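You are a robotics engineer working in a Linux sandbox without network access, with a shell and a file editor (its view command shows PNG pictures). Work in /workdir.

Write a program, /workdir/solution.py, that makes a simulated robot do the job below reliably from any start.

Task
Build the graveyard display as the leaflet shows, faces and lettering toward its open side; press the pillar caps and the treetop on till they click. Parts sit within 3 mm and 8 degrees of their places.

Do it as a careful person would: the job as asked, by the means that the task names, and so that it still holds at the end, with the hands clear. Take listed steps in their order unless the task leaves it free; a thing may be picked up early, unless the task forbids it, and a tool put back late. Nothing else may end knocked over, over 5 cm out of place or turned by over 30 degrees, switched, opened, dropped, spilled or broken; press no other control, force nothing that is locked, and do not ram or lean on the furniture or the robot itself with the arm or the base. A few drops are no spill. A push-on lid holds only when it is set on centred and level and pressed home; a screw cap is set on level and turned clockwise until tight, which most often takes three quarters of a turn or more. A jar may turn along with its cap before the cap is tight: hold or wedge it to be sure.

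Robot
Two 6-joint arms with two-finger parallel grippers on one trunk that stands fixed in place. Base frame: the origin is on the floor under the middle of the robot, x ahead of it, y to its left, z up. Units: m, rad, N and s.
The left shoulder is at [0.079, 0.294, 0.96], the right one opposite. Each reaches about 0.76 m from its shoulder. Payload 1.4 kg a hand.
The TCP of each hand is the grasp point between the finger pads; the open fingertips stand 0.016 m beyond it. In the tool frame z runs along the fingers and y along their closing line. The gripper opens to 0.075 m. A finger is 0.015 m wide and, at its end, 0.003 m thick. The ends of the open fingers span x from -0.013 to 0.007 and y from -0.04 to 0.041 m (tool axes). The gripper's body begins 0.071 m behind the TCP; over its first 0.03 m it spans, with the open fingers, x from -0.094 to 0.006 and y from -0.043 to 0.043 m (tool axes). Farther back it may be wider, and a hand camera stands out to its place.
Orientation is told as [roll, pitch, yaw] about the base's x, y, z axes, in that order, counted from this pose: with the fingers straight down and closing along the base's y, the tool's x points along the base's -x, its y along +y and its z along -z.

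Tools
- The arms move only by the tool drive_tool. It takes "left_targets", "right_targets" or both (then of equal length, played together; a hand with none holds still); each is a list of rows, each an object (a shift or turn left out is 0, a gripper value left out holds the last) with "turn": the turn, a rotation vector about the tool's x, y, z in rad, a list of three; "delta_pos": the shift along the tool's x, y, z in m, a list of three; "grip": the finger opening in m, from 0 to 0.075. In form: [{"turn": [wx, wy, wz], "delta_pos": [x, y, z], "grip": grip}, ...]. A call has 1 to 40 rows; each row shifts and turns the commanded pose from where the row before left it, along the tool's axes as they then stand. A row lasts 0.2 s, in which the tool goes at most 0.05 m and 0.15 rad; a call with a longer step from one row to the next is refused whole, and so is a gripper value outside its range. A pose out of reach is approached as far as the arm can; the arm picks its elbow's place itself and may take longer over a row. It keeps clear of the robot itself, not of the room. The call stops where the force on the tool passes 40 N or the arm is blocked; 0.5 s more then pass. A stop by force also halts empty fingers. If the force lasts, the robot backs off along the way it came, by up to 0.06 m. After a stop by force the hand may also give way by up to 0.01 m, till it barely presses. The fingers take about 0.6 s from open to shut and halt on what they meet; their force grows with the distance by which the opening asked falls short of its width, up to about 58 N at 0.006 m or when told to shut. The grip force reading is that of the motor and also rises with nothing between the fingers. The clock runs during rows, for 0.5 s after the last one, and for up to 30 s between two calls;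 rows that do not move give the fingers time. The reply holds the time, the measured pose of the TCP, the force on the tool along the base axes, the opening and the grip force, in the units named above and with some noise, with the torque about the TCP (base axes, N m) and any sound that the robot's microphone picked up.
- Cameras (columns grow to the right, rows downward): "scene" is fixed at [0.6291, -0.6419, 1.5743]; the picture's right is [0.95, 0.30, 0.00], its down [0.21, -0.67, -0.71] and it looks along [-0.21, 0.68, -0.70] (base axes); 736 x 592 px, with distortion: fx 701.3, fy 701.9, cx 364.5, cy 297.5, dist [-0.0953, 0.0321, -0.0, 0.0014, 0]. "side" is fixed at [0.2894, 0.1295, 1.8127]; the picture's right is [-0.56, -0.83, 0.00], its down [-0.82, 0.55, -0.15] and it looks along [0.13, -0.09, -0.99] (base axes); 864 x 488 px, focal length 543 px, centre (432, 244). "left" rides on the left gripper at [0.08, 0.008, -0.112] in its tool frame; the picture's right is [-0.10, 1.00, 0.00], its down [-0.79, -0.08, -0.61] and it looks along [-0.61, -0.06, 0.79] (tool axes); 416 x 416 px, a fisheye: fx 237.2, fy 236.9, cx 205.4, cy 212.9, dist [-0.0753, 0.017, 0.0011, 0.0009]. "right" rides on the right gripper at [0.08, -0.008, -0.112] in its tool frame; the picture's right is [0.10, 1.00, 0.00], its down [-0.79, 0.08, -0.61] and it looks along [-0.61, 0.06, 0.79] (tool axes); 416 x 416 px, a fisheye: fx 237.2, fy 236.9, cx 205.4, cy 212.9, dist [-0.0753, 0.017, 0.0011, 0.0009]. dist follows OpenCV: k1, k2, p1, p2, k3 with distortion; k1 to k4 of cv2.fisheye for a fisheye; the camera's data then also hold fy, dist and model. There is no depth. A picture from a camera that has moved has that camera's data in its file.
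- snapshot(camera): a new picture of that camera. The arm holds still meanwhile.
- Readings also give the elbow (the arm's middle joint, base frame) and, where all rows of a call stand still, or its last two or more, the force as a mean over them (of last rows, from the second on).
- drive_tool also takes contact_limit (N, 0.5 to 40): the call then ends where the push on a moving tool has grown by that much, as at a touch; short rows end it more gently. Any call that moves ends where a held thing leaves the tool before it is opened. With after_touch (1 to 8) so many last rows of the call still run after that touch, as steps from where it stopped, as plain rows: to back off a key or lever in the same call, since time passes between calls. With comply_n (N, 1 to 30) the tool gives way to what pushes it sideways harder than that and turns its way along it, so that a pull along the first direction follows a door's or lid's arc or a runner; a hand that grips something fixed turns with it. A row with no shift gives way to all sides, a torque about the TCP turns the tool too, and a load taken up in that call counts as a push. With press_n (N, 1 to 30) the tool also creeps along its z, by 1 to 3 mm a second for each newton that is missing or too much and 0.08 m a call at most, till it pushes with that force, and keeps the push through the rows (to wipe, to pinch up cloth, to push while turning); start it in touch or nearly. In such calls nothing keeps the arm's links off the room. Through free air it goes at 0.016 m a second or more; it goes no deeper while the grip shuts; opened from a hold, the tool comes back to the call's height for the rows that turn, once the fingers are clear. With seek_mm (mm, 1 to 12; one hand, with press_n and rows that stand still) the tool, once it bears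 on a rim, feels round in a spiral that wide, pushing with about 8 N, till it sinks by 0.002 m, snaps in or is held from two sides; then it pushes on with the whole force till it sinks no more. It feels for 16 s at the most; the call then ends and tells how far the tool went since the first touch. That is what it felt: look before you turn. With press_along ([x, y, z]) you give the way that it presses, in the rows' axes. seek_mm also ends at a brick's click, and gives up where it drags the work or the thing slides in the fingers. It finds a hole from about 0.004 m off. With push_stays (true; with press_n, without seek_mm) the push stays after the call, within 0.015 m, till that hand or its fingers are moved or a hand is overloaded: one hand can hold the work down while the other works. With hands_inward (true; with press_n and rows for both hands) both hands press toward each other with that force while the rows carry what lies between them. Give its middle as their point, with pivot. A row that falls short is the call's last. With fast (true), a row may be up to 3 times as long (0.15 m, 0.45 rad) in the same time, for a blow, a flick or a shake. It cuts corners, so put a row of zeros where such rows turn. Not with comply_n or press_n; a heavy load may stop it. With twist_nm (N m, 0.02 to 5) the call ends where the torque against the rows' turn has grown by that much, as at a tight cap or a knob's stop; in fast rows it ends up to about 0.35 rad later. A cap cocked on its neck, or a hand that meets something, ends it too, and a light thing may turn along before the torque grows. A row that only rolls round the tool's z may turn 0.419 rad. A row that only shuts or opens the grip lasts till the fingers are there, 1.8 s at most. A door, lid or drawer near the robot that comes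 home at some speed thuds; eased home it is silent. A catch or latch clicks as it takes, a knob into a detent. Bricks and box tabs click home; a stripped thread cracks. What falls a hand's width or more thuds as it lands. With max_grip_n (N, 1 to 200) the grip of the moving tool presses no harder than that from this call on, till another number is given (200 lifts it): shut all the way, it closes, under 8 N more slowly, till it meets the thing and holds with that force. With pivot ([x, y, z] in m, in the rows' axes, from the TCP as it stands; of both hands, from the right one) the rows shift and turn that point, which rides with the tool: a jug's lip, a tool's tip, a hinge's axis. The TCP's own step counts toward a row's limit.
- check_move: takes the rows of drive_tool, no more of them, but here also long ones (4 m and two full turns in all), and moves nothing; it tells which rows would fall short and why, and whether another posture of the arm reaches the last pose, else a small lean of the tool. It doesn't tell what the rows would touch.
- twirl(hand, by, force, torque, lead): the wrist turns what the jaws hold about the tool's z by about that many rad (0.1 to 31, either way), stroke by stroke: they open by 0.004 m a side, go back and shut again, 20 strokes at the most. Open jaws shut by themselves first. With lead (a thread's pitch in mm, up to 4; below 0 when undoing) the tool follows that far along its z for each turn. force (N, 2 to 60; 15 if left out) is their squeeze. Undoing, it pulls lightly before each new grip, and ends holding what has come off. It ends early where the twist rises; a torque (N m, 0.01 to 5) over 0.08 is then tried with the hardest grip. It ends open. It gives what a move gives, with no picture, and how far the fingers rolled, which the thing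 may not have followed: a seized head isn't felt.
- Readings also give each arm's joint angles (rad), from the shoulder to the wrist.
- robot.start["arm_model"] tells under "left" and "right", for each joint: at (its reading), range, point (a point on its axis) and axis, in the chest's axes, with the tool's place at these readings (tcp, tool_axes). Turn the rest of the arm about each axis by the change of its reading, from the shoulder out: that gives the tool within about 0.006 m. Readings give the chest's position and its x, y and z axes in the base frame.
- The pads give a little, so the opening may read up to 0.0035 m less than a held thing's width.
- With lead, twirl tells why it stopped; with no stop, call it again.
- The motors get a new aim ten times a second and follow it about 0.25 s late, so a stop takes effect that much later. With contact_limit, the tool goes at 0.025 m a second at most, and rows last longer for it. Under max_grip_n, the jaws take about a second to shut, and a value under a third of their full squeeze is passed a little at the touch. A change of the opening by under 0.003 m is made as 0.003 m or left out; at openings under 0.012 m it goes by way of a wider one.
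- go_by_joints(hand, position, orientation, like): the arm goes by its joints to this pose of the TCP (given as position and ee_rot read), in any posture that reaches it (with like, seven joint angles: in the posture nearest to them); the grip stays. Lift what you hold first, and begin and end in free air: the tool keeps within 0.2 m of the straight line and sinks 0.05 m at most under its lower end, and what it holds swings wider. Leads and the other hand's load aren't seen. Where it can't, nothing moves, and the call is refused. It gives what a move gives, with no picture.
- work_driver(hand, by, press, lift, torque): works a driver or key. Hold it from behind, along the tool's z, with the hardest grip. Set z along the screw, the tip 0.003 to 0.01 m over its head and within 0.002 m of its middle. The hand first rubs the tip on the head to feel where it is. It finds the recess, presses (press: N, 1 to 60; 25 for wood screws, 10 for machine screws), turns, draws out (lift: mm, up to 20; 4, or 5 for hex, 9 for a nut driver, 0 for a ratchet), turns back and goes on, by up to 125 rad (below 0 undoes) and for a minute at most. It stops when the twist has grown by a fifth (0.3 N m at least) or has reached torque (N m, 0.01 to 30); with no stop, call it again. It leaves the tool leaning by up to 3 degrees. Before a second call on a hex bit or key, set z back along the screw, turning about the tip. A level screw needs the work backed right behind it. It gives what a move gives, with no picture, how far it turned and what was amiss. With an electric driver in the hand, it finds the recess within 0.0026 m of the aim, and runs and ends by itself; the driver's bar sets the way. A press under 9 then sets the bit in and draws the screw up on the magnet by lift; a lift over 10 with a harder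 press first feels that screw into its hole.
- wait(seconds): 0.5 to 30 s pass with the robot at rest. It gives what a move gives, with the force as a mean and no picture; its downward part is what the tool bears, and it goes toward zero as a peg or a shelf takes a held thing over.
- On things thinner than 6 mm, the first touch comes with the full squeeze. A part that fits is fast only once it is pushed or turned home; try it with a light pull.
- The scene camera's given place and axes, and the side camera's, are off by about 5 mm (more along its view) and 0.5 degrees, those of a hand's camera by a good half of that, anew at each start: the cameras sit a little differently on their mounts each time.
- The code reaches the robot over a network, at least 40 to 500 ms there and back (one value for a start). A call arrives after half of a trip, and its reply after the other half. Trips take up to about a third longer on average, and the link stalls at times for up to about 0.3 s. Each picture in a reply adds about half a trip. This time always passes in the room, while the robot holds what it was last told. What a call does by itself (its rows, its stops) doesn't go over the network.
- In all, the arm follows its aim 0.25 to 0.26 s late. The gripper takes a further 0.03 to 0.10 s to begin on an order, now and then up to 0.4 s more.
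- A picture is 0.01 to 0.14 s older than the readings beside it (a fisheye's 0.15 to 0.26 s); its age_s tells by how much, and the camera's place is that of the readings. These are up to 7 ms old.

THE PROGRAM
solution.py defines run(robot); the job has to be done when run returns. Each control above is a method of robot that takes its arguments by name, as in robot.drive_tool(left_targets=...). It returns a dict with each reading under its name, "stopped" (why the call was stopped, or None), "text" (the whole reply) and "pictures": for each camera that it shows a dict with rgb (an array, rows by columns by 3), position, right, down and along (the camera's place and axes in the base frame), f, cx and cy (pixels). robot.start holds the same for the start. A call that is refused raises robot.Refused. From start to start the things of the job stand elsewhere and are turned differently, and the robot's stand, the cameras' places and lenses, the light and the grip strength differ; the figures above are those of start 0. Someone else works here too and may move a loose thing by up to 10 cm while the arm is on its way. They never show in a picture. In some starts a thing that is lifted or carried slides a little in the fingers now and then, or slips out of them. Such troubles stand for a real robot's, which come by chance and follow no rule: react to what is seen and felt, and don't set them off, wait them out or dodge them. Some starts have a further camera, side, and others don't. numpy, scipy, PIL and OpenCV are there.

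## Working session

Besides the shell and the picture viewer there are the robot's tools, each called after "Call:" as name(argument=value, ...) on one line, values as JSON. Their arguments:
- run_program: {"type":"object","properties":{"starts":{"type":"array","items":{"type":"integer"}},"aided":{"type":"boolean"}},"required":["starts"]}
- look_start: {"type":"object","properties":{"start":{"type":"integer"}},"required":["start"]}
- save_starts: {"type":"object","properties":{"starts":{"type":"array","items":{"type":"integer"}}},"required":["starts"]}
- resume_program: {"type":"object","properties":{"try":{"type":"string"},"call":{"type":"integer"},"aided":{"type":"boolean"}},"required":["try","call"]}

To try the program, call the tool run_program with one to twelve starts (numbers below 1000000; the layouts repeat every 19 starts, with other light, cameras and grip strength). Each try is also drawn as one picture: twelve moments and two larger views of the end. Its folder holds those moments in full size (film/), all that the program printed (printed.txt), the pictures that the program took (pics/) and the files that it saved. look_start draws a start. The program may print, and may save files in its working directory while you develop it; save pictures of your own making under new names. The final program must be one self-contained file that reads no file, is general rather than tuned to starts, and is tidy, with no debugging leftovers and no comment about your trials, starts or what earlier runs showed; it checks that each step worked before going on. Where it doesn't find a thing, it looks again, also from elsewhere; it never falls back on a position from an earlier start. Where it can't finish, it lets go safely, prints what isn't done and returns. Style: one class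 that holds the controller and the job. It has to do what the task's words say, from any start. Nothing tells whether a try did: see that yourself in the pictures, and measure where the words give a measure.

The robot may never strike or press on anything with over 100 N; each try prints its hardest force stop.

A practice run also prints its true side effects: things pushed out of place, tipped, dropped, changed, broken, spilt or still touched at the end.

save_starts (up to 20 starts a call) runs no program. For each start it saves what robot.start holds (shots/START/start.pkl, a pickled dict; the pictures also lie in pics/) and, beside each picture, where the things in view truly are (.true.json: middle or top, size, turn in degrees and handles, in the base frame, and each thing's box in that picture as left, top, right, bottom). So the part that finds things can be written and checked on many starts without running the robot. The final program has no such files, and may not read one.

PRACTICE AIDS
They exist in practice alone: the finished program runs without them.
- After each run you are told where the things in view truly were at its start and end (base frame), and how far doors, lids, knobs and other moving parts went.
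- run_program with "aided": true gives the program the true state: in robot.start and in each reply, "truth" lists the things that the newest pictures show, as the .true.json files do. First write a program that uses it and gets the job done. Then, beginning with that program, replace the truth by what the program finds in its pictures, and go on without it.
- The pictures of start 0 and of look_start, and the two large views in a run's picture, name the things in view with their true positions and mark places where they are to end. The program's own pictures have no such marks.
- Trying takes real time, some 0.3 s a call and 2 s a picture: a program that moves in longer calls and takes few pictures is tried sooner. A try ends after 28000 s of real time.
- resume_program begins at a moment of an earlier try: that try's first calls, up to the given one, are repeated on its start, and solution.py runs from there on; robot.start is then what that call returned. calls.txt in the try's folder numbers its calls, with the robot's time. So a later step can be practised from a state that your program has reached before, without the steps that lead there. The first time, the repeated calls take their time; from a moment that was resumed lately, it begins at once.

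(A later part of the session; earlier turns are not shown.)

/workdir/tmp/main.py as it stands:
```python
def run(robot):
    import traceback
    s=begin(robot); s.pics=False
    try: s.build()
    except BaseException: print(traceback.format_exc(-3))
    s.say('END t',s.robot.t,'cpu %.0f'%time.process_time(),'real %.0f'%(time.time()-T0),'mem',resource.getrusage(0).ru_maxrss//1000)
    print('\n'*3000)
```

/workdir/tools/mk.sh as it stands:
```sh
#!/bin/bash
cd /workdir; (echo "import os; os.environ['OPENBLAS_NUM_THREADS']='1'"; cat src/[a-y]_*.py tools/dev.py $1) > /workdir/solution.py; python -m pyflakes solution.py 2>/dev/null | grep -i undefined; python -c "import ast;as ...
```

```bash
cd /workdir; (python tools/dry.py 0 1 2 3 4 5 6 7 8 9 > tmp/dryA.txt 2>&1 &); python tools/dry.py 10 11 12 13 14 15 16 17 18 > tmp/dryB.txt 2>&1; sleep 20; cat tmp/dryA.txt tmp/dryB.txt | grep -v "^The grave" | cut -c1-330
```

```text
fixed0 moves 22 drags 1 cpu 26 {} [('doll', 5), ('treetop', 10)]
fixed1 moves 20 drags 0 cpu 28 {} [('yellow pumpkin', 5), ('mound', 4), ('treetop', 10)]
fixed2 moves 25 drags 0 cpu 37 {} [('headstone', 15), ('headstone', 7), ('back right cap', 13), ('front right cap', 11), ('front right cap', 6), ('treetop', 9), ('treetop', 5)]
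    left start [578.2 332.1 802.3] tilt 10 [-0.06  1.22  0.61  1.15  1.56 -0.02] held gap 23 own 30 [('leaflet', 14)]
    left goal [412.8 -21.3 851.6] tilt 10 [0.72 0.9  1.01 1.1  1.67 0.68] held gap 23 own 30 []
Setback: no clear route.
fixed3 moves 23 drags 0 cpu 34 {'no clear route:cap': 1} [('mound', 6), ('back right cap', 5), ('treetop', 8)]
fixed4 moves 21 drags 1 cpu 20 {} [('mound', 5), ('treetop', 11), ('treetop', 5)]
fixed5 moves 27 drags 1 cpu 29 {} [('headstone', 4), ('doll', 6), ('back right cap', 4), ('treetop', 10), ('treetop', 6)]
fixed6 moves 26 drags 1 cpu 30 {} [('mound', 9), ('mound', 4), ('headstone', 12), ('ghost', 8), ('treetop', 9), ('treetop', 5)]
fixed7 moves 28 drags 1 cpu 53 {} [('cross', 10), ('trunk', 13), ('left fence', 6), ('right fence', 6), ('back right cap', 5), ('treetop', 16), ('treetop', 9), ('treetop', 5)]
fixed10 moves 25 drags 1 cpu 31 {} [('doll', 4), ('right fence', 8), ('treetop', 9), ('treetop', 6)]
fixed11 moves 24 drags 1 cpu 24 {} [('mound', 6), ('treetop', 11)]
fixed12 moves 23 drags 0 cpu 29 {} [('mound', 4), ('front right cap', 5), ('treetop', 10), ('treetop', 5)]
fixed13 moves 23 drags 0 cpu 46 {} [('mound', 6), ('front right cap', 5), ('treetop', 15), ('treetop', 9)]
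fixed14 moves 24 drags 1 cpu 25 {} [('yellow pumpkin', 4), ('mound', 6), ('right fence', 8), ('back right cap', 5), ('front right cap', 7), ('treetop', 10)]
fixed15 moves 23 drags 1 cpu 16 {} [('yellow pumpkin', 8), ('right fence', 6), ('front left cap', 9), ('front right cap', 5), ('treetop', 5)]
fixed16 moves 24 drags 1 cpu 22 {} [('front right cap', 7), ('treetop', 6)]
fixed17 moves 25 drags 1 cpu 23 {} [('ghost', 5), ('front right cap', 7), ('treetop', 9), ('treetop', 5)]
fixed18 moves 22 drags 1 cpu 21 {} [('treetop', 8)]
```

```bash
cd /workdir; cat tmp/dryA.txt | tail -4 | cut -c1-330; cp -r src tmp/src_054; tools/mk.sh tmp/main.py; tail -5 solution.py
```

```text
The graveyard display is built.
fixed6 moves 26 drags 1 cpu 30 {} [('mound', 9), ('mound', 4), ('headstone', 12), ('ghost', 8), ('treetop', 9), ('treetop', 5)]
The graveyard display is built.
fixed7 moves 28 drags 1 cpu 53 {} [('cross', 10), ('trunk', 13), ('left fence', 6), ('right fence', 6), ('back right cap', 5), ('treetop', 16), ('treetop', 9), ('treetop', 5)]
    s=begin(robot); s.pics=False
    try: s.build()
    except BaseException: print(traceback.format_exc(-3))
    s.say('END t',s.robot.t,'cpu %.0f'%time.process_time(),'real %.0f'%(time.time()-T0),'mem',resource.getrusage(0).ru_maxrss//1000)
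    print('\n'*3000)
```

Call:
run_program(starts=[200,201,202,203,204,205,206,207,208,209])

```text
start 200: the program ran to its end; ended at 1674 s after 796 calls; force stops 0; side effects: none; picture: runs/054_start200/film.png
truly, at the start (base frame, m): display plinth middle [0.645, 0.046, 0.753], turned -95.0 degrees; stone pillar middle [0.464, 0.19, 0.772], turned 2.0 degrees; stone pillar middle [0.523, 0.325, 0.772], turned 10.0 degrees; stone pillar middle [0.55, 0.267, 0.772], turned 120.0 degrees; stone pillar middle [0.525, 0.167, 0.772], turned -103.0 degrees; fence panel middle [0.685, 0.255, 0.766], turned -90.0 degrees; fence panel middle [0.647, 0.255, 0.766], turned -90.0 degrees; fence panel middle [0.609, 0.255, 0.766], turned -90.0 degrees; headstone middle [0.413, 0.189, 0.767], turned -87.0 degrees; stone cross middle [0.65, -0.141, 0.773], turned -90.0 degrees; tree trunk middle [0.65, -0.195, 0.78], turned -90.0 degrees; moss mound middle [0.472, 0.119, 0.753], turned 68.0 degrees; orange model pumpkin middle [0.528, -0.189, 0.755], turned -29.0 degrees; yellow model pumpkin middle [0.529, -0.086, 0.752], turned -163.0 degrees; model ghost middle [0.528, -0.136, 0.76], turned 107.0 degrees; tiny doll middle [0.71, -0.094, 0.762], turned -59.0 degrees
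truly, at the end (base frame, m): display plinth middle [0.487, 0.051, 0.753], turned -89.0 degrees; stone pillar middle [0.554, 0.121, 0.776], turned 1.0 degrees; stone pillar middle [0.556, -0.015, 0.776], turned 1.0 degrees; stone pillar middle [0.421, -0.018, 0.776], turned 91.0 degrees; stone pillar middle [0.418, 0.118, 0.776], turned 90.0 degrees; fence panel middle [0.489, -0.017, 0.778], turned 1.0 degrees; fence panel middle [0.487, 0.119, 0.778], turned 1.0 degrees; fence panel middle [0.555, 0.053, 0.778], turned -89.0 degrees; headstone middle [0.525, 0.048, 0.771], turned -90.0 degrees; stone cross middle [0.526, 0.01, 0.773], turned -89.0 degrees; tree trunk middle [0.523, 0.088, 0.779], turned -57.0 degrees; moss mound middle [0.491, 0.048, 0.757], turned 90.0 degrees; orange model pumpkin middle [0.482, 0.01, 0.771], turned 173.0 degrees; yellow model pumpkin middle [0.444, 0.086, 0.768], turned -1.0 degrees; model ghost middle [0.485, 0.09, 0.776], turned -89.0 degrees; tiny doll middle [0.439, 0.045, 0.778], turned -89.0 degrees

start 201: the program ran to its end; ended at 1517 s after 672 calls; force stops 0; side effects: none; picture: runs/054_start201/film.png
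truly, at the start (base frame, m): display plinth middle [0.545, 0.077, 0.753], turned -97.0 degrees; stone pillar middle [0.444, 0.347, 0.772], turned 5.0 degrees; stone pillar middle [0.454, 0.225, 0.772], turned 66.0 degrees; stone pillar middle [0.375, 0.27, 0.772], turned 3.0 degrees; stone pillar middle [0.676, 0.336, 0.772], turned 88.0 degrees; fence panel middle [0.635, 0.255, 0.766], turned -90.0 degrees; fence panel middle [0.597, 0.255, 0.766], turned -90.0 degrees; fence panel middle [0.559, 0.255, 0.766], turned -90.0 degrees; headstone middle [0.483, -0.145, 0.767], turned -160.0 degrees; stone cross middle [0.6, -0.141, 0.773], turned -90.0 degrees; tree trunk middle [0.6, -0.195, 0.78], turned -90.0 degrees; moss mound middle [0.664, -0.06, 0.753], turned 73.0 degrees; orange model pumpkin middle [0.398, 0.046, 0.755], turned 96.0 degrees; yellow model pumpkin middle [0.385, 0.112, 0.752], turned 1.0 degrees; model ghost middle [0.411, -0.134, 0.76], turned 99.0 degrees; tiny doll middle [0.668, -0.181, 0.762], turned 165.0 degrees
truly, at the end (base frame, m): display plinth middle [0.448, 0.078, 0.753], turned -95.0 degrees; stone pillar middle [0.509, 0.004, 0.776], turned -5.0 degrees; stone pillar middle [0.386, 0.152, 0.776], turned -95.0 degrees; stone pillar middle [0.522, 0.14, 0.776], turned 175.0 degrees; stone pillar middle [0.373, 0.017, 0.776], turned -5.0 degrees; fence panel middle [0.441, 0.01, 0.778], turned -5.0 degrees; fence panel middle [0.454, 0.147, 0.778], turned -5.0 degrees; fence panel middle [0.515, 0.072, 0.778], turned -95.0 degrees; headstone middle [0.485, 0.071, 0.771], turned -95.0 degrees; stone cross middle [0.482, 0.033, 0.773], turned -95.0 degrees; tree trunk middle [0.487, 0.111, 0.779], turned -49.0 degrees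; moss mound middle [0.451, 0.074, 0.757], turned -95.0 degrees; orange model pumpkin middle [0.438, 0.038, 0.771], turned -79.0 degrees; yellow model pumpkin middle [0.409, 0.118, 0.768], turned 156.0 degrees; model ghost middle [0.449, 0.117, 0.776], turned -94.0 degrees; tiny doll middle [0.399, 0.077, 0.778], turned -92.0 degrees

start 202: the program ran to its end; ended at 1240 s after 584 calls; force stops 0; side effects: none; picture: runs/054_start202/film.png
truly, at the start (base frame, m): display plinth middle [0.452, 0.124, 0.753], turned -89.0 degrees; stone pillar middle [0.404, 0.416, 0.772], turned 75.0 degrees; stone pillar middle [0.309, 0.263, 0.772], turned -4.0 degrees; stone pillar middle [0.606, 0.354, 0.772], turned -170.0 degrees; stone pillar middle [0.35, 0.243, 0.772], turned 163.0 degrees; fence panel middle [0.535, 0.305, 0.766], turned -90.0 degrees; fence panel middle [0.497, 0.305, 0.766], turned -90.0 degrees; fence panel middle [0.459, 0.305, 0.766], turned -90.0 degrees; headstone middle [0.521, -0.247, 0.767], turned 119.0 degrees; stone cross middle [0.5, -0.091, 0.773], turned -90.0 degrees; tree trunk middle [0.5, -0.145, 0.78], turned -90.0 degrees; moss mound middle [0.573, 0.123, 0.753], turned -12.0 degrees; orange model pumpkin middle [0.377, -0.045, 0.755], turned 12.0 degrees; yellow model pumpkin middle [0.571, 0.043, 0.752], turned -152.0 degrees; model ghost middle [0.304, -0.001, 0.76], turned -12.0 degrees; tiny doll middle [0.314, 0.182, 0.762], turned -76.0 degrees
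truly, at the end (base frame, m): display plinth middle [0.452, 0.123, 0.753], turned -89.0 degrees; stone pillar middle [0.521, 0.056, 0.776], turned 91.0 degrees; stone pillar middle [0.383, 0.19, 0.776], turned 0.0 degrees; stone pillar middle [0.385, 0.054, 0.776], turned 91.0 degrees; stone pillar middle [0.519, 0.192, 0.776], turned -179.0 degrees; fence panel middle [0.453, 0.056, 0.778], turned -179.0 degrees; fence panel middle [0.452, 0.191, 0.778], turned -179.0 degrees; fence panel middle [0.52, 0.124, 0.778], turned 91.0 degrees; headstone middle [0.49, 0.12, 0.771], turned -90.0 degrees; stone cross middle [0.491, 0.082, 0.773], turned -88.0 degrees; tree trunk middle [0.488, 0.16, 0.779], turned -57.0 degrees; moss mound middle [0.456, 0.12, 0.757], turned -89.0 degrees; orange model pumpkin middle [0.447, 0.082, 0.771], turned -147.0 degrees; yellow model pumpkin middle [0.41, 0.158, 0.768], turned -127.0 degrees; model ghost middle [0.45, 0.161, 0.776], turned -89.0 degrees; tiny doll middle [0.404, 0.116, 0.778], turned -90.0 degrees

start 203: the program ran to its end; ended at 1705 s after 713 calls; force stops 0; side effects: none; picture: runs/054_start203/film.png
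truly, at the start (base frame, m): display plinth middle [0.376, 0.064, 0.753], turned -86.0 degrees; stone pillar middle [0.293, 0.188, 0.772], turned -106.0 degrees; stone pillar middle [0.313, 0.292, 0.772], turned 161.0 degrees; stone pillar middle [0.544, 0.345, 0.772], turned -51.0 degrees; stone pillar middle [0.59, 0.304, 0.772], turned 29.0 degrees; fence panel middle [0.485, 0.255, 0.766], turned -90.0 degrees; fence panel middle [0.447, 0.255, 0.766], turned -90.0 degrees; fence panel middle [0.409, 0.255, 0.766], turned -90.0 degrees; headstone middle [0.375, -0.125, 0.767], turned 29.0 degrees; stone cross middle [0.45, -0.141, 0.773], turned -90.0 degrees; tree trunk middle [0.45, -0.195, 0.78], turned -90.0 degrees; moss mound middle [0.235, 0.027, 0.753], turned -140.0 degrees; orange model pumpkin middle [0.294, -0.089, 0.755], turned -107.0 degrees; yellow model pumpkin middle [0.509, -0.147, 0.752], turned 106.0 degrees; model ghost middle [0.363, -0.236, 0.76], turned -176.0 degrees; tiny doll middle [0.354, -0.168, 0.762], turned -3.0 degrees
truly, at the end (base frame, m): display plinth middle [0.375, 0.068, 0.753], turned -87.0 degrees; stone pillar middle [0.447, 0.004, 0.776], turned 3.0 degrees; stone pillar middle [0.44, 0.14, 0.776], turned 93.0 degrees; stone pillar middle [0.304, 0.133, 0.776], turned -177.0 degrees; stone pillar middle [0.311, -0.003, 0.776], turned 3.0 degrees; fence panel middle [0.379, 0.0, 0.778], turned 3.0 degrees; fence panel middle [0.373, 0.137, 0.778], turned 3.0 degrees; fence panel middle [0.444, 0.072, 0.778], turned -87.0 degrees; headstone middle [0.413, 0.066, 0.771], turned -87.0 degrees; stone cross middle [0.415, 0.029, 0.773], turned -87.0 degrees; tree trunk middle [0.41, 0.106, 0.779], turned -40.0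 degrees; moss mound middle [0.38, 0.065, 0.757], turned -87.0 degrees; orange model pumpkin middle [0.372, 0.027, 0.771], turned 98.0 degrees; yellow model pumpkin middle [0.332, 0.102, 0.768], turned -44.0 degrees; model ghost middle [0.372, 0.107, 0.776], turned -85.0 degrees; tiny doll middle [0.327, 0.06, 0.778], turned -87.0 degrees

start 204: the program ran to its end; ended at 1987 s after 823 calls; force stops 0; side effects: none; picture: runs/054_start204/film.png
truly, at the start (base frame, m): display plinth middle [0.628, 0.05, 0.753], turned -85.0 degrees; stone pillar middle [0.47, 0.09, 0.772], turned -4.0 degrees; stone pillar middle [0.518, 0.202, 0.772], turned 145.0 degrees; stone pillar middle [0.473, 0.355, 0.772], turned -124.0 degrees; stone pillar middle [0.475, -0.022, 0.772], turned -178.0 degrees; fence panel middle [0.685, 0.255, 0.766], turned -90.0 degrees; fence panel middle [0.647, 0.255, 0.766], turned -90.0 degrees; fence panel middle [0.609, 0.255, 0.766], turned -90.0 degrees; headstone middle [0.491, -0.072, 0.767], turned -62.0 degrees; stone cross middle [0.65, -0.141, 0.773], turned -90.0 degrees; tree trunk middle [0.65, -0.195, 0.78], turned -90.0 degrees; moss mound middle [0.44, -0.18, 0.753], turned -103.0 degrees; orange model pumpkin middle [0.589, -0.103, 0.755], turned 155.0 degrees; yellow model pumpkin middle [0.431, -0.014, 0.752], turned -44.0 degrees; model ghost middle [0.506, 0.252, 0.76], turned 99.0 degrees; tiny doll middle [0.445, -0.126, 0.762], turned -110.0 degrees
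truly, at the end (base frame, m): display plinth middle [0.491, 0.079, 0.753], turned -87.0 degrees; stone pillar middle [0.425, 0.264, 0.772], turned -2.0 degrees; stone pillar middle [0.552, 0.2, 0.749], turned -91.0 degrees; stone pillar middle [0.473, 0.355, 0.772], turned -124.0 degrees; stone pillar middle [0.478, -0.075, 0.772], turned -149.0 degrees; fence panel middle [0.685, 0.255, 0.766], turned -90.0 degrees; fence panel middle [0.647, 0.255, 0.766], turned -90.0 degrees; fence panel middle [0.609, 0.255, 0.766], turned -90.0 degrees; headstone middle [0.51, -0.104, 0.768], turned -49.0 degrees; stone cross middle [0.531, 0.039, 0.773], turned -87.0 degrees; tree trunk middle [0.65, -0.195, 0.78], turned -90.0 degrees; moss mound middle [0.495, 0.076, 0.757], turned -87.0 degrees; orange model pumpkin middle [0.487, 0.039, 0.771], turned 149.0 degrees; yellow model pumpkin middle [0.448, 0.114, 0.768], turned 146.0 degrees; model ghost middle [0.506, 0.252, 0.76], turned 99.0 degrees; tiny doll middle [0.445, -0.126, 0.762], turned -110.0 degrees

start 205: the program ran to its end; ended at 1419 s after 668 calls; force stops 0; side effects: none; picture: runs/054_start205/film.png
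truly, at the start (base frame, m): display plinth middle [0.605, -0.022, 0.753], turned 82.0 degrees; stone pillar middle [0.531, 0.159, 0.772], turned 28.0 degrees; stone pillar middle [0.485, 0.028, 0.772], turned -173.0 degrees; stone pillar middle [0.484, 0.118, 0.772], turned -16.0 degrees; stone pillar middle [0.458, 0.188, 0.772], turned -152.0 degrees; fence panel middle [0.685, 0.155, 0.766], turned -90.0 degrees; fence panel middle [0.647, 0.155, 0.766], turned -90.0 degrees; fence panel middle [0.609, 0.155, 0.766], turned -90.0 degrees; headstone middle [0.443, -0.177, 0.767], turned 121.0 degrees; stone cross middle [0.65, -0.241, 0.773], turned -90.0 degrees; tree trunk middle [0.65, -0.295, 0.78], turned -90.0 degrees; moss mound middle [0.554, -0.244, 0.753], turned 33.0 degrees; orange model pumpkin middle [0.461, -0.039, 0.755], turned -43.0 degrees; yellow model pumpkin middle [0.694, -0.209, 0.752], turned 82.0 degrees; model ghost middle [0.448, -0.104, 0.76], turned -173.0 degrees; tiny doll middle [0.46, -0.274, 0.762], turned -44.0 degrees
truly, at the end (base frame, m): display plinth middle [0.495, 0.006, 0.753], turned 82.0 degrees; stone pillar middle [0.572, 0.064, 0.776], turned 82.0 degrees; stone pillar middle [0.553, -0.071, 0.776], turned 172.0 degrees; stone pillar middle [0.437, 0.083, 0.776], turned -8.0 degrees; stone pillar middle [0.419, -0.052, 0.776], turned 172.0 degrees; fence panel middle [0.503, 0.074, 0.778], turned -8.0 degrees; fence panel middle [0.486, -0.062, 0.778], turned -8.0 degrees; fence panel middle [0.428, 0.016, 0.778], turned -98.0 degrees; headstone middle [0.458, 0.015, 0.771], turned 82.0 degrees; stone cross middle [0.463, 0.053, 0.773], turned -97.0 degrees; tree trunk middle [0.455, -0.024, 0.779],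 turned -22.0 degrees; moss mound middle [0.491, 0.01, 0.757], turned 82.0 degrees; orange model pumpkin middle [0.507, 0.046, 0.771], turned -12.0 degrees; yellow model pumpkin middle [0.532, -0.035, 0.768], turned 89.0 degrees; model ghost middle [0.493, -0.032, 0.776], turned 81.0 degrees; tiny doll middle [0.545, 0.005, 0.778], turned 85.0 degrees

start 206: the program ran to its end; ended at 1330 s after 601 calls; force stops 0; side effects: none; picture: runs/054_start206/film.png
truly, at the start (base frame, m): display plinth middle [0.546, 0.081, 0.753], turned -92.0 degrees; stone pillar middle [0.662, 0.352, 0.772], turned 143.0 degrees; stone pillar middle [0.357, 0.262, 0.772], turned -5.0 degrees; stone pillar middle [0.418, 0.228, 0.772], turned 111.0 degrees; stone pillar middle [0.448, 0.307, 0.772], turned 26.0 degrees; fence panel middle [0.585, 0.255, 0.766], turned -90.0 degrees; fence panel middle [0.547, 0.255, 0.766], turned -90.0 degrees; fence panel middle [0.509, 0.255, 0.766], turned -90.0 degrees; headstone middle [0.481, -0.067, 0.767], turned 153.0 degrees; stone cross middle [0.55, -0.141, 0.773], turned -90.0 degrees; tree trunk middle [0.55, -0.195, 0.78], turned -90.0 degrees; moss mound middle [0.363, 0.001, 0.753], turned 126.0 degrees; orange model pumpkin middle [0.439, -0.196, 0.755], turned -5.0 degrees; yellow model pumpkin middle [0.613, -0.16, 0.752], turned 120.0 degrees; model ghost middle [0.471, -0.113, 0.76], turned -153.0 degrees; tiny doll middle [0.368, -0.14, 0.762], turned -112.0 degrees
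truly, at the end (base frame, m): display plinth middle [0.42, 0.068, 0.753], turned -89.0 degrees; stone pillar middle [0.353, -0.001, 0.776], turned 1.0 degrees; stone pillar middle [0.487, 0.137, 0.776], turned 1.0 degrees; stone pillar middle [0.489, 0.001, 0.776], turned 91.0 degrees; stone pillar middle [0.351, 0.136, 0.776], turned 1.0 degrees; fence panel middle [0.421, 0.0, 0.778], turned 1.0 degrees; fence panel middle [0.42, 0.136, 0.778], turned 1.0 degrees; fence panel middle [0.488, 0.069, 0.778], turned -89.0 degrees; headstone middle [0.458, 0.065, 0.771], turned -89.0 degrees; stone cross middle [0.459, 0.027, 0.773], turned -89.0 degrees; tree trunk middle [0.456, 0.105, 0.779], turned -43.0 degrees; moss mound middle [0.424, 0.064, 0.757], turned 91.0 degrees; orange model pumpkin middle [0.415, 0.027, 0.771], turned -128.0 degrees; yellow model pumpkin middle [0.378, 0.104, 0.768], turned 170.0 degrees; model ghost middle [0.417, 0.107, 0.776], turned -86.0 degrees; tiny doll middle [0.372, 0.061, 0.778], turned -86.0 degrees

start 207: the program ran to its end; ended at 1561 s after 808 calls; force stops 0; side effects: none; picture: runs/054_start207/film.png
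truly, at the start (base frame, m): display plinth middle [0.567, 0.113, 0.753], turned -90.0 degrees; stone pillar middle [0.413, 0.227, 0.772], turned -149.0 degrees; stone pillar middle [0.507, 0.285, 0.772], turned -49.0 degrees; stone pillar middle [0.499, -0.02, 0.772], turned 74.0 degrees; stone pillar middle [0.503, 0.348, 0.772], turned -59.0 degrees; fence panel middle [0.635, 0.305, 0.766], turned -90.0 degrees; fence panel middle [0.597, 0.305, 0.766], turned -90.0 degrees; fence panel middle [0.559, 0.305, 0.766], turned -90.0 degrees; headstone middle [0.485, 0.231, 0.767], turned -91.0 degrees; stone cross middle [0.6, -0.091, 0.773], turned -90.0 degrees; tree trunk middle [0.6, -0.145, 0.78], turned -90.0 degrees; moss mound middle [0.447, 0.149, 0.753], turned -76.0 degrees; orange model pumpkin middle [0.386, -0.088, 0.755], turned 97.0 degrees; yellow model pumpkin middle [0.378, -0.159, 0.752], turned -115.0 degrees; model ghost middle [0.64, -0.183, 0.76], turned -165.0 degrees; tiny doll middle [0.645, -0.011, 0.762], turned -144.0 degrees
truly, at the end (base frame, m): display plinth middle [0.45, 0.119, 0.753], turned -88.0 degrees; stone pillar middle [0.516, 0.189, 0.776], turned -178.0 degrees; stone pillar middle [0.38, 0.184, 0.776], turned 2.0 degrees; stone pillar middle [0.385, 0.048, 0.776], turned 2.0 degrees; stone pillar middle [0.521, 0.053, 0.776], turned -88.0 degrees; fence panel middle [0.453, 0.05, 0.778], turned 2.0 degrees; fence panel middle [0.447, 0.187, 0.778], turned 2.0 degrees; fence panel middle [0.518, 0.121, 0.778], turned 93.0 degrees; headstone middle [0.488, 0.116, 0.771], turned -88.0 degrees; stone cross middle [0.49, 0.079, 0.773], turned -88.0 degrees; tree trunk middle [0.485, 0.156, 0.779], turned -55.0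 degrees; moss mound middle [0.454, 0.115, 0.757], turned -88.0 degrees; orange model pumpkin middle [0.446, 0.078, 0.771], turned 127.0 degrees; yellow model pumpkin middle [0.407, 0.154, 0.768], turned -44.0 degrees; model ghost middle [0.447, 0.157, 0.776], turned -84.0 degrees; tiny doll middle [0.402, 0.111, 0.778], turned -86.0 degrees

start 208: the program ran to its end; ended at 1820 s after 911 calls; force stops 0; side effects: none; picture: runs/054_start208/film.png
truly, at the start (base frame, m): display plinth middle [0.532, 0.053, 0.753], turned -88.0 degrees; stone pillar middle [0.433, 0.291, 0.772], turned -168.0 degrees; stone pillar middle [0.696, 0.331, 0.772], turned -170.0 degrees; stone pillar middle [0.329, 0.241, 0.772], turned 118.0 degrees; stone pillar middle [0.42, 0.243, 0.772], turned 129.0 degrees; fence panel middle [0.585, 0.255, 0.766], turned -90.0 degrees; fence panel middle [0.547, 0.255, 0.766], turned -90.0 degrees; fence panel middle [0.509, 0.255, 0.766], turned -90.0 degrees; headstone middle [0.39, -0.119, 0.767], turned 172.0 degrees; stone cross middle [0.55, -0.141, 0.773], turned -90.0 degrees; tree trunk middle [0.55, -0.195, 0.78], turned -90.0 degrees; moss mound middle [0.377, -0.012, 0.753], turned -31.0 degrees; orange model pumpkin middle [0.436, -0.174, 0.755], turned 153.0 degrees; yellow model pumpkin middle [0.334, -0.124, 0.752], turned 95.0 degrees; model ghost middle [0.449, 0.19, 0.76], turned -137.0 degrees; tiny doll middle [0.594, -0.071, 0.762], turned -107.0 degrees
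truly, at the end (base frame, m): display plinth middle [0.437, 0.048, 0.753], turned -87.0 degrees; stone pillar middle [0.366, 0.112, 0.776], turned -177.0 degrees; stone pillar middle [0.372, -0.023, 0.776], turned 93.0 degrees; stone pillar middle [0.502, 0.119, 0.776], turned -177.0 degrees; stone pillar middle [0.508, -0.017, 0.776], turned 93.0 degrees; fence panel middle [0.44, -0.02, 0.778], turned 2.0 degrees; fence panel middle [0.435, 0.116, 0.778], turned -177.0 degrees; fence panel middle [0.505, 0.051, 0.778], turned -87.0 degrees; headstone middle [0.476, 0.046, 0.771], turned -87.0 degrees; stone cross middle [0.477, 0.008, 0.773], turned -87.0 degrees; tree trunk middle [0.472, 0.085, 0.779], turned -65.0 degrees; moss mound middle [0.442, 0.044, 0.757], turned 93.0 degrees; orange model pumpkin middle [0.434, 0.006, 0.771], turned -19.0 degrees; yellow model pumpkin middle [0.393, 0.082, 0.768], turned -56.0 degrees; model ghost middle [0.433, 0.086, 0.776], turned -86.0 degrees; tiny doll middle [0.389, 0.04, 0.778], turned -88.0 degrees

start 209: the program ran to its end; ended at 1778 s after 725 calls; force stops 0; side effects: none; picture: runs/054_start209/film.png
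truly, at the start (base frame, m): display plinth middle [0.567, 0.063, 0.753], turned -90.0 degrees; stone pillar middle [0.355, 0.227, 0.772], turned 8.0 degrees; stone pillar middle [0.445, 0.305, 0.772], turned 159.0 degrees; stone pillar middle [0.509, 0.186, 0.772], turned 110.0 degrees; stone pillar middle [0.401, 0.273, 0.772], turned 6.0 degrees; fence panel middle [0.635, 0.255, 0.766], turned -90.0 degrees; fence panel middle [0.597, 0.255, 0.766], turned -90.0 degrees; fence panel middle [0.559, 0.255, 0.766], turned -90.0 degrees; headstone middle [0.524, -0.148, 0.767], turned -7.0 degrees; stone cross middle [0.6, -0.141, 0.773], turned -90.0 degrees; tree trunk middle [0.6, -0.195, 0.78], turned -90.0 degrees; moss mound middle [0.517, -0.09, 0.753], turned -38.0 degrees; orange model pumpkin middle [0.456, -0.201, 0.755], turned -29.0 degrees; yellow model pumpkin middle [0.404, 0.213, 0.752], turned -120.0 degrees; model ghost middle [0.388, -0.084, 0.76], turned -57.0 degrees; tiny doll middle [0.715, -0.146, 0.762], turned -45.0 degrees
truly, at the end (base frame, m): display plinth middle [0.44, 0.028, 0.753], turned -89.0 degrees; stone pillar middle [0.37, 0.095, 0.776], turned 1.0 degrees; stone pillar middle [0.509, -0.04, 0.776], turned -179.0 degrees; stone pillar middle [0.373, -0.041, 0.776], turned 0.0 degrees; stone pillar middle [0.507, 0.097, 0.776], turned 1.0 degrees; fence panel middle [0.684, 0.249, 0.742], turned -90.0 degrees; fence panel middle [0.438, 0.095, 0.778], turned 1.0 degrees; fence panel middle [0.508, 0.029, 0.778], turned -89.0 degrees; headstone middle [0.478, 0.024, 0.771], turned -88.0 degrees; stone cross middle [0.479, -0.014, 0.773], turned -89.0 degrees; tree trunk middle [0.475, 0.065, 0.779], turned -44.0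 degrees; moss mound middle [0.444, 0.023, 0.757], turned 91.0 degrees; orange model pumpkin middle [0.435, -0.013, 0.771], turned 4.0 degrees; yellow model pumpkin middle [0.397, 0.063, 0.768], turned -176.0 degrees; model ghost middle [0.437, 0.065, 0.776], turned -91.0 degrees; tiny doll middle [0.392, 0.021, 0.778], turned -89.0 degrees
```

```bash
cd /workdir; for i in 200 201 202 203 204 205 206 207 208 209; do echo "== $i"; grep -E "TROUBLE|built|Not done|END" runs/054_start$i/printed.txt | cut -c1-140 | head -12; done
```

```text
== 200
527 TROUBLE the plinth is not where it was
529 TROUBLE the arm did not get through
531 TROUBLE the arm did not get through
553 TROUBLE the plinth is not where it was
556 TROUBLE the plinth is not where it was
573 TROUBLE the plinth is not where it was
577 TROUBLE there is no room for the hand
596 TROUBLE the plinth is not where it was
608 TROUBLE the fingers do not get to the cap
621 TROUBLE the plinth is not where it was
691 TROUBLE the fingers do not get to the cap
The graveyard display is built.
== 201
The graveyard display is built.
672 END t 1516.3 cpu 92 real 1351 mem 248
== 202
The graveyard display is built.
584 END t 1240.3 cpu 95 real 1200 mem 251
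== 203
87 TROUBLE the fingers do not get to the mound
233 TROUBLE the headstone does not go in
The graveyard display is built.
713 END t 1704.7 cpu 117 real 1653 mem 253
== 204
94 TROUBLE the fingers do not get to the plinth
103 TROUBLE the plinth is not where it was
110 TROUBLE the fingers do not get to the plinth
144 TROUBLE the plinth cannot be brought within reach
170 TROUBLE the plinth cannot be brought within reach
252 TROUBLE the mound does not go in
259 TROUBLE the plinth cannot be brought within reach
339 TROUBLE the mound does not go in
346 TROUBLE the plinth cannot be brought within reach
471 TROUBLE the fingers did not get the headstone
474 TROUBLE there is no room for the hand
497 TROUBLE the fingers did not get the headstone
== 205
622 TROUBLE the fingers do not get to the treetop
The graveyard display is built.
668 END t 1419.1 cpu 90 real 1370 mem 253
== 206
The graveyard display is built.
601 END t 1330.1 cpu 95 real 1228 mem 246
== 207
509 TROUBLE the fence does not go in
The graveyard display is built.
808 END t 1560.8 cpu 120 real 1617 mem 248
== 208
190 TROUBLE the doll is not where it was
518 TROUBLE the fence does not go in
661 TROUBLE the fence does not go in
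The graveyard display is built.
911 END t 1820.0 cpu 120 real 1865 mem 253
== 209
442 TROUBLE the fence has slipped out of the fingers
449 TROUBLE no way to move the fence
456 TROUBLE no way to move the fence
456 TROUBLE no way to move the fence
467 TROUBLE no way to move the fence
468 TROUBLE no way to move the fence
482 TROUBLE no way to move the fence
482 TROUBLE no way to move the fence
497 TROUBLE no way to move the fence
497 TROUBLE no way to move the fence
519 TROUBLE no way to move the fence
519 TROUBLE no way to move the fence
```

```bash
cd /workdir; grep -vE "^[0-9]+   (plinth|rack|stand) q" runs/054_start204/printed.txt | sed -n 20,150p | cut -c1-165
```

```text
36 FOUND cap [420.8 -78.1 740.0] up [0.0 0.0 1.0] yaw 8 [1781.8 2791.0 2346.8] 
36 FOUND yellow pumpkin [445.7 -23.5 740.0] up [0.0 0.0 1.0] yaw 5 [897.9 1833.3 1204.8] 
36 FOUND cap [400.3 343.0 740.0] up [0.0 0.0 1.0] yaw 12 [405.2 945.4 748.9] 
36 FOUND mound [449.8 -182.1 740.0] up [0.0 0.0 1.0] yaw 77 [4313.4 5180.5 4571.9] 
36 FOUND orange pumpkin [601.1 -106.0 740.0] up [0.0 0.0 1.0] yaw 8 [3692.3 4650.0 3931.6] 
36 FOUND doll [457.2 -129.0 740.0] up [0.0 0.0 1.0] yaw -110 [2946.6 6528.8 4079.7] 
36 FOUND treetop [518.5 -131.0 748.3] up [-0.1 -1.0 0.1] yaw -141 [2454.3 3250.4 2738.5] 
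36 FOUND headstone [501.4 -73.8 740.0] up [0.0 0.0 1.0] yaw -63 [1941.6 3238.4 2773.9] 
36 FOUND pillar [482.6 87.8 740.0] up [0.0 0.0 1.0] yaw -2 [1655.6 2667.6 2321.5] 
36 FOUND pillar [531.0 199.0 740.0] up [0.0 0.0 1.0] yaw 142 [1256.2 2124.2 1855.4] 
36 FOUND ghost [519.4 248.3 740.0] up [0.0 0.0 1.0] yaw 74 [469.9 834.2 734.2] 
36 FOUND yellow pumpkin [442.4 -16.6 740.0] up [0.0 0.0 1.0] yaw 8 [272.4 417.9 307.8] 
36 FOUND headstone [527.5 202.1 740.0] up [0.0 0.0 1.0] yaw -16 [3832.9 7384.4 5863.2] 
36 FOUND ghost [520.1 248.7 740.0] up [0.0 0.0 1.0] yaw 3 [2509.5 4297.3 3532.1] 
36 FOUND pillar [485.4 354.3 740.0] up [0.0 0.0 1.0] yaw 150 [1984.5 4222.5 3514.2] 
36 FOUND pillar [741.9 303.7 749.0] up [1.0 0.0 0.0] yaw 85 [828.3 3089.7 1800.1] 
36 FOUND cap [484.1 356.8 740.0] up [0.0 0.0 1.0] yaw 46 [171.8 798.3 701.8] 
36 DRAG [-104.1 12.8 0.0] 79.72 7.95 ['yellow pumpkin', 'pillar', 'pillar']
36 PLAN t116 cpu27 aside pillar [482.6 87.8] left cost 0.4 to [443.2 262.8] tilts 10 10 w18 z24 lean False
38   pillar q0.09 s2.2 b0.68 
40   landed [0.8 0.2 -0.2 0.1 0.0 -0.1] [0.5 -0.7 -0.7]
41   grip 17.3 of 18.0, 53.2 N
43   pillar q0.12 s2.7 b1.00  held [4.4 -0.0 33.8]
45   pillar q0.13 s2.4 b1.00  held [2.0 0.2 31.3]
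49   pillar q0.11 s2.1 b0.80 
49 DRAG [-104.2 12.7 0.0] 79.74 7.25 ['yellow pumpkin', 'pillar']
49 PLAN t158 cpu29 aside pillar [487.5 -29.7] right cost 0.5 to [492.0 -75.5] tilts 20 20 w18 z24 lean False
52   pillar q0.10 s2.2 b0.73 
54   landed [-1.5 -1.3 -1.7 -0.3 0.6 0.1] [-0.9 -0.4 0.9]
57   landed [-1.3 -0.1 -2.5 -0.2 0.3 -0.1] [-0.8 0.8 0.0]
60   landed [0.6 0.1 1.4 0.0 0.1 0.2] [0.6 0.9 0.5]
61   grip 17.5 of 18.0, 53.3 N
63   pillar q0.18 s2.2 b1.00  held [7.3 -0.0 27.1]
65   pillar q0.15 s2.2 b1.00  held [7.3 0.1 27.0]
69   pillar q0.13 s0.8 b0.82 
69 DRAG [-104.3 13.0 0.0] 80.06 6.58 ['yellow pumpkin']
69 PLAN t198 cpu31 aside yellow pumpkin [442.4 -16.6] right cost 0.6 to [495.5 -216.1] tilts 0 0 w23 z8 lean False
71   yellow pumpkin q0.21 s0.7 b0.84 
73   landed [0.3 -0.1 0.3 -0.1 -0.2 0.2] [-1.8 -0.4 -0.1]
74   grip 21.3 of 23.0, 52.9 N
76   yellow pumpkin q0.35 s0.7 b1.00  held [-0.2 -0.0 18.0]
78   yellow pumpkin q0.31 s0.4 b1.00  held [-0.5 -0.0 18.0]
82   yellow pumpkin q0.21 s0.3 b0.81 
82 DRAG [-104.3 13.1 0.0] 80.06 5.88 []
82   handle plinth left 2.1977923 45.45
85 GAP pillar [741.9 303.7 749.0] -441/619
87   landed [1.7 -1.0 3.6 -0.1 -0.6 -0.0] [-1.2 0.2 0.8]
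89   landed [1.3 -0.1 3.9 -0.4 -0.7 -0.1] [-2.4 0.8 2.6]
91   landed [0.6 0.1 4.3 -0.6 -0.4 0.3] [-1.5 1.0 2.2]
93   landed [3.2 -0.2 5.1 -0.7 -1.3 0.0] [-1.5 1.5 0.3]
94 TROUBLE the fingers do not get to the plinth
Setback: the fingers do not get to the plinth.
95 DRAG [-101.3 11.9 0.0] 78.63 6.35 []
99 GAP fence [610.8 254.9 744.0] -1529/1673
101 FOUND fence [619.4 244.7 754.6] up [0.0 0.0 1.0] yaw 87 [5037.0 9550.6 7149.7] 
101 FOUND pillar [536.6 -72.9 740.0] up [0.0 0.0 1.0] yaw 16 [136.9 282.5 229.6] 
101 DRAG [-108.6 14.9 0.0] 84.13 6.24 []
101   handle plinth left 3.1626983 47.59
103 TROUBLE the plinth is not where it was
Setback: the plinth is not where it was.
105 DRAG [-95.2 13.4 0.0] 73.96 6.24 []
105   handle plinth left 3.378692 45.45
109   landed [4.3 -0.6 9.1 -0.3 -0.7 0.6] [-2.5 0.7 3.1]
110 TROUBLE the fingers do not get to the plinth
Setback: the fingers do not get to the plinth.
112 PLAN t303 cpu37 yellow pumpkin [493.9 -217.3] right cost 5.0 to yellow pumpkin tilts 40 40 w23 z8 lean False
115   yellow pumpkin q0.34 s1.7 b0.73 
117   landed [1.3 1.0 1.4 -0.3 -0.3 0.2] [-0.7 -0.7 2.0]
120   landed [-1.3 -0.2 -0.2 -0.3 0.0 -0.2] [-1.5 0.5 0.6]
121   grip 21.3 of 23.0, 53.1 N
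123   yellow pumpkin q0.39 s0.8 b1.00  held [6.1 0.0 19.6]
125   yellow pumpkin q0.37 s0.6 b1.00  held [6.3 -0.0 19.7]
127   hover [-0.4 0.2 8.4] aside [0.0 0.0] F 0.38
128   yellow pumpkin q0.36 s0.6 b1.00  held [6.0 -0.0 19.8]
130   hover [1.7 0.4 0.7] aside [0.0 0.0] F 1.0
131   try [0.7 2.0 -0.7] aside [0.0 0.0] F 2.2
134   hover [-0.2 0.8 -0.4] aside [0.0 0.0] F -0.3
135   try [0.7 0.8 -2.8] aside [0.0 0.0] F 1.7
138   hover [0.1 0.4 0.1] aside [-0.2 -0.5] F 0.1
139   try [-0.2 -0.7 -7.0] aside [-0.2 -0.5] F 0.5
141   yellow pumpkin q0.32 s0.7 b1.00  held [6.0 -0.1 19.9]
141   down [0.1 0.6 -0.1] aside [-0.2 -0.5] F 2.3
144   yellow pumpkin q0.24 s1.7 b0.77 
144 PLACED yellow pumpkin [-0.2 0.0 0.3 0.2 0.0 -0.0] True
144 DRAG [-104.1 22.3 0.0] 81.57 5.64 []
144 TROUBLE the plinth cannot be brought within reach
Setback: the plinth cannot be brought within reach.
146 PLAN t369 cpu39 orange pumpkin [601.1 -106.0] right cost 2.8 to orange pumpkin tilts 40 40 w30 z11 lean False
148   orange pumpkin q0.21 s0.7 b0.80 
150   landed [0.8 0.3 0.9 0.5 -0.1 -0.0] [-2.1 -0.6 1.3]
151   grip 28.3 of 30.0, 51.9 N
153   orange pumpkin q0.34 s0.4 b1.00  held [7.7 -0.0 19.0]
155   orange pumpkin q0.45 s1.4 b1.00  held [7.7 0.1 18.9]
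157   hover [0.7 1.7 7.7] aside [0.0 0.0] F -0.12
158   orange pumpkin q0.38 s0.8 b1.00  held [7.4 0.1 18.9]
160   hover [-0.5 -0.2 0.6] aside [0.0 0.0] F -0.7
161   try [2.6 1.7 -0.5] aside [0.0 0.0] F 1.2
164   hover [0.1 0.1 1.3] aside [0.5 0.2] F 0.3
165   try [0.1 0.1 -6.9] aside [0.5 0.2] F 0.1
167   orange pumpkin q0.37 s1.2 b1.00  held [7.3 0.1 19.1]
167   down [1.4 0.5 -0.1] aside [0.5 0.2] F 0.79
170   orange pumpkin q0.27 s2.8 b0.77 
170 PLACED orange pumpkin [-0.1 0.1 0.5 0.5 -0.4 -0.0] True
170 DRAG [-104.0 22.1 0.0] 80.53 5.64 []
170 TROUBLE the plinth cannot be brought within reach
Setback: the plinth cannot be brought within reach.
172 PLAN t412 cpu41 mound [449.8 -182.1] left cost 6.9 to mound tilts 40 40 w24 z19 lean False
175   mound q0.17 s2.5 b0.83 
177   landed [1.1 -0.2 0.7 -0.0 -0.2 0.0] [-0.6 2.1 0.6]
178   grip 23.4 of 24.0, 53.0 N
180   mound q0.22 s1.2 b1.00  held [12.1 0.0 27.4]
182   mound q0.15 s1.3 b1.00  held [13.1 0.0 24.8]
184   hover [-0.2 -0.1 7.3] aside [0.0 0.0] F 0.57
185   mound q0.15 s1.1 b1.00  held [13.9 0.0 23.5]
187   hover [0.1 -0.5 1.1] aside [0.0 0.0] F -0.5
188   try [2.8 -1.1 0.6] aside [0.0 0.0] F 2.6
191   hover [0.3 -0.5 1.1] aside [-0.2 0.0] F 0.3
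192   try [3.7 -1.7 0.8] aside [-0.2 0.0] F 3.4
195   hover [-0.4 -0.2 2.0] aside [-0.8 0.0] F 0.2
196   try [2.4 -0.9 1.4] aside [-0.8 0.0] F 2.6
199   hover [-0.7 -0.6 2.1] aside [-1.2 0.0] F 0.4
200   try [2.0 -1.4 1.6] aside [-1.2 0.0] F 5.0
203   hover [-0.3 1.5 2.1] aside [0.8 0.5] F 1.1
204   try [5.1 -1.0 2.1] aside [0.8 0.5] F 2.3
207   hover [-0.2 0.7 6.3] aside [0.8 0.2] F 0.22
208   mound q0.17 s1.1 b1.00  held [14.7 0.0 23.0]
211   hover [-0.2 -0.0 -0.0] aside [0.2 0.2] F 0.2
212   try [2.1 -0.4 -0.8] aside [0.2 0.2] F 3.6
215   hover [1.3 -0.0 0.8] aside [0.8 0.5] F 0.3
216   try [3.5 -0.8 0.2] aside [0.8 0.5] F 4.2
219   hover [-0.1 1.0 1.1] aside [0.0 0.5] F 0.0
```

View /workdir/runs/054_start204/film.png

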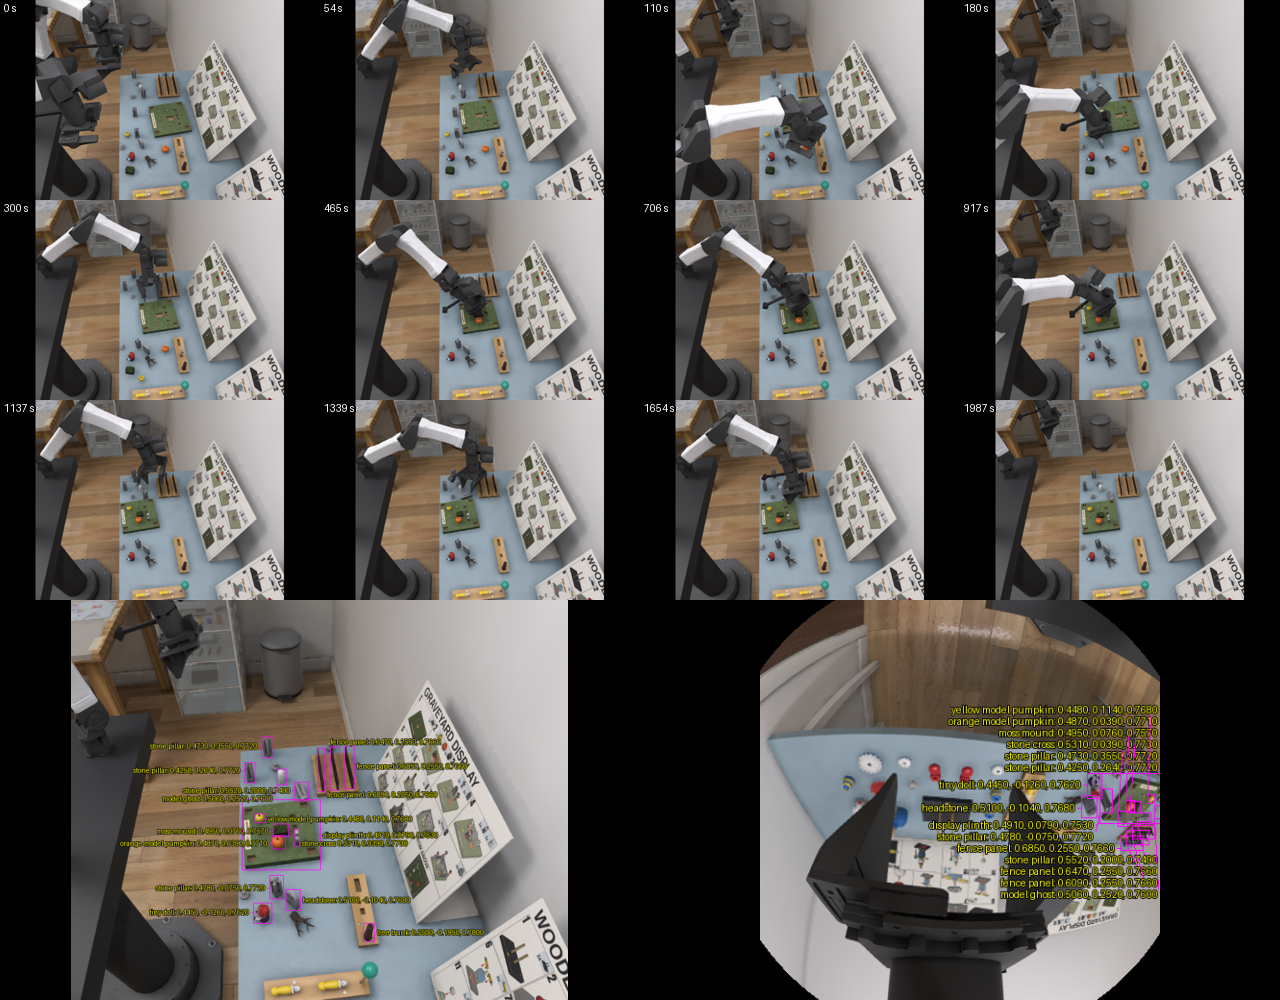

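```bash
cd /workdir; sed -n 1,62p runs/054_start204/printed.txt | cut -c1-165
```

```text
4   plinth q0.13 s1.8 b0.88 
4   bench [647.8 260.9 740.0] -89.34 6256.68 27578.02
4 FOUND fence [647.8 260.9 744.0] up [0.0 0.0 1.0] yaw -89 [58.2 449.1 304.4] 
4   rack q0.50 s2.4 b0.20 
4 FOUND trunk [656.0 -189.3 744.0] up [0.0 0.0 1.0] yaw -89 [85.5 108.9 104.0] 
4 FOUND cross [655.4 -135.0 744.0] up [0.0 0.0 1.0] yaw -89 [56.0 148.1 95.1] 
6   plinth q0.07 s1.4 b0.84 
6 FOUND fence [615.1 261.7 744.0] up [0.0 0.0 1.0] yaw -89 [1214.1 2025.3 1744.0] 
6 FOUND fence [691.5 262.5 744.0] up [0.0 0.0 1.0] yaw -89 [1021.9 1293.6 1242.6] 
6   rack q0.21 s0.9 b0.27 
6   stand q0.16 s1.2 b0.47 
8   plinth q0.42 s13.0 b0.51 
8   stand q1.26 s4.5 b-0.03 
10   plinth q0.66 s16.0 b0.83 
10   rack q1.28 s3.1 b0.03 
12   plinth q0.64 s19.3 b0.46 
12   rack q1.32 s5.4 b0.02 
12 GAP fence [613.8 262.8 744.0] -1399/1877
14   plinth q0.59 s11.6 b0.73 
14   stand q1.30 s3.3 b-0.10 
16   plinth q0.32 s13.3 b0.75 
16   rack q1.38 s2.4 b0.06 
18   plinth q0.24 s9.8 b0.74 
18 FOUND fence [612.3 264.0 744.0] up [0.0 0.0 1.0] yaw -87 [34.2 610.6 317.4] 
18   rack q1.01 s3.4 b0.17 
18   stand q1.38 s5.8 b-0.25 
21   plinth q0.27 s5.8 b0.77 
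23   plinth q0.16 s3.2 b0.89 
23   stand q0.12 s4.7 b0.48 
25   plinth q0.10 s4.1 b0.89 
25   rack q1.34 s6.5 b0.19 
25   stand q0.12 s2.1 b0.76 
27   plinth q0.20 s0.6 b0.82 
27   stand q0.12 s1.3 b0.47 
29   plinth q0.06 s1.3 b0.94 
29   rack q1.33 s2.2 b0.05 
29   stand q0.13 s1.4 b0.72 
31   plinth q0.12 s1.0 b0.88 
31   rack q1.37 s3.5 b-0.00 
31   stand q0.16 s1.3 b0.68 
33   plinth q0.12 s3.3 b0.90 
33   stand q0.12 s1.6 b0.68 
35   plinth q0.06 s1.1 b0.93 
35   stand q0.11 s1.0 b0.65 
36 FOUND pillar [487.5 -29.7 740.0] up [0.0 0.0 1.0] yaw 97 [6107.1 10112.4 8201.4] 
36 FOUND headstone [505.6 -83.6 740.0] up [0.0 0.0 1.0] yaw 122 [5320.1 9511.8 7542.8] 
36 FOUND pillar [485.2 83.4 740.0] up [0.0 0.0 1.0] yaw 142 [3839.4 8365.4 6160.8] 
36 FOUND orange pumpkin [601.4 -106.6 740.0] up [0.0 0.0 1.0] yaw -18 [3829.0 6720.8 4866.1] 
36 FOUND pillar [532.3 201.9 740.0] up [0.0 0.0 1.0] yaw -38 [3521.5 8094.9 5961.9] 
36 FOUND mound [449.2 -182.7 740.0] up [0.0 0.0 1.0] yaw 75 [3419.3 7578.0 4920.0] 
36 FOUND doll [457.5 -130.2 740.0] up [0.0 0.0 1.0] yaw -110 [2827.1 10329.1 5528.7] 
36 FOUND treetop [518.0 -132.1 748.3] up [-0.1 -1.0 0.1] yaw -139 [2351.3 6356.5 4085.8] 
36 FOUND cap [507.1 296.2 740.0] up [0.0 0.0 1.0] yaw 10 [2026.2 2823.7 2466.4] 
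36 FOUND pillar [484.4 354.7 740.0] up [0.0 0.0 1.0] yaw 152 [1920.4 4188.3 3429.0] 
36 FOUND cap [477.1 200.5 740.0] up [0.0 0.0 1.0] yaw 4 [1914.2 2695.7 2394.8] 
36 FOUND cap [420.8 -78.1 740.0] up [0.0 0.0 1.0] yaw 8 [1781.8 2791.0 2346.8] 
36 FOUND yellow pumpkin [445.7 -23.5 740.0] up [0.0 0.0 1.0] yaw 5 [897.9 1833.3 1204.8] 
36 FOUND cap [400.3 343.0 740.0] up [0.0 0.0 1.0] yaw 12 [405.2 945.4 748.9] 
36 FOUND mound [449.8 -182.1 740.0] up [0.0 0.0 1.0] yaw 77 [4313.4 5180.5 4571.9] 
36 FOUND orange pumpkin [601.1 -106.0 740.0] up [0.0 0.0 1.0] yaw 8 [3692.3 4650.0 3931.6] 
36 FOUND doll [457.2 -129.0 740.0] up [0.0 0.0 1.0] yaw -110 [2946.6 6528.8 4079.7] 
36 FOUND treetop [518.5 -131.0 748.3] up [-0.1 -1.0 0.1] yaw -141 [2454.3 3250.4 2738.5] 
```

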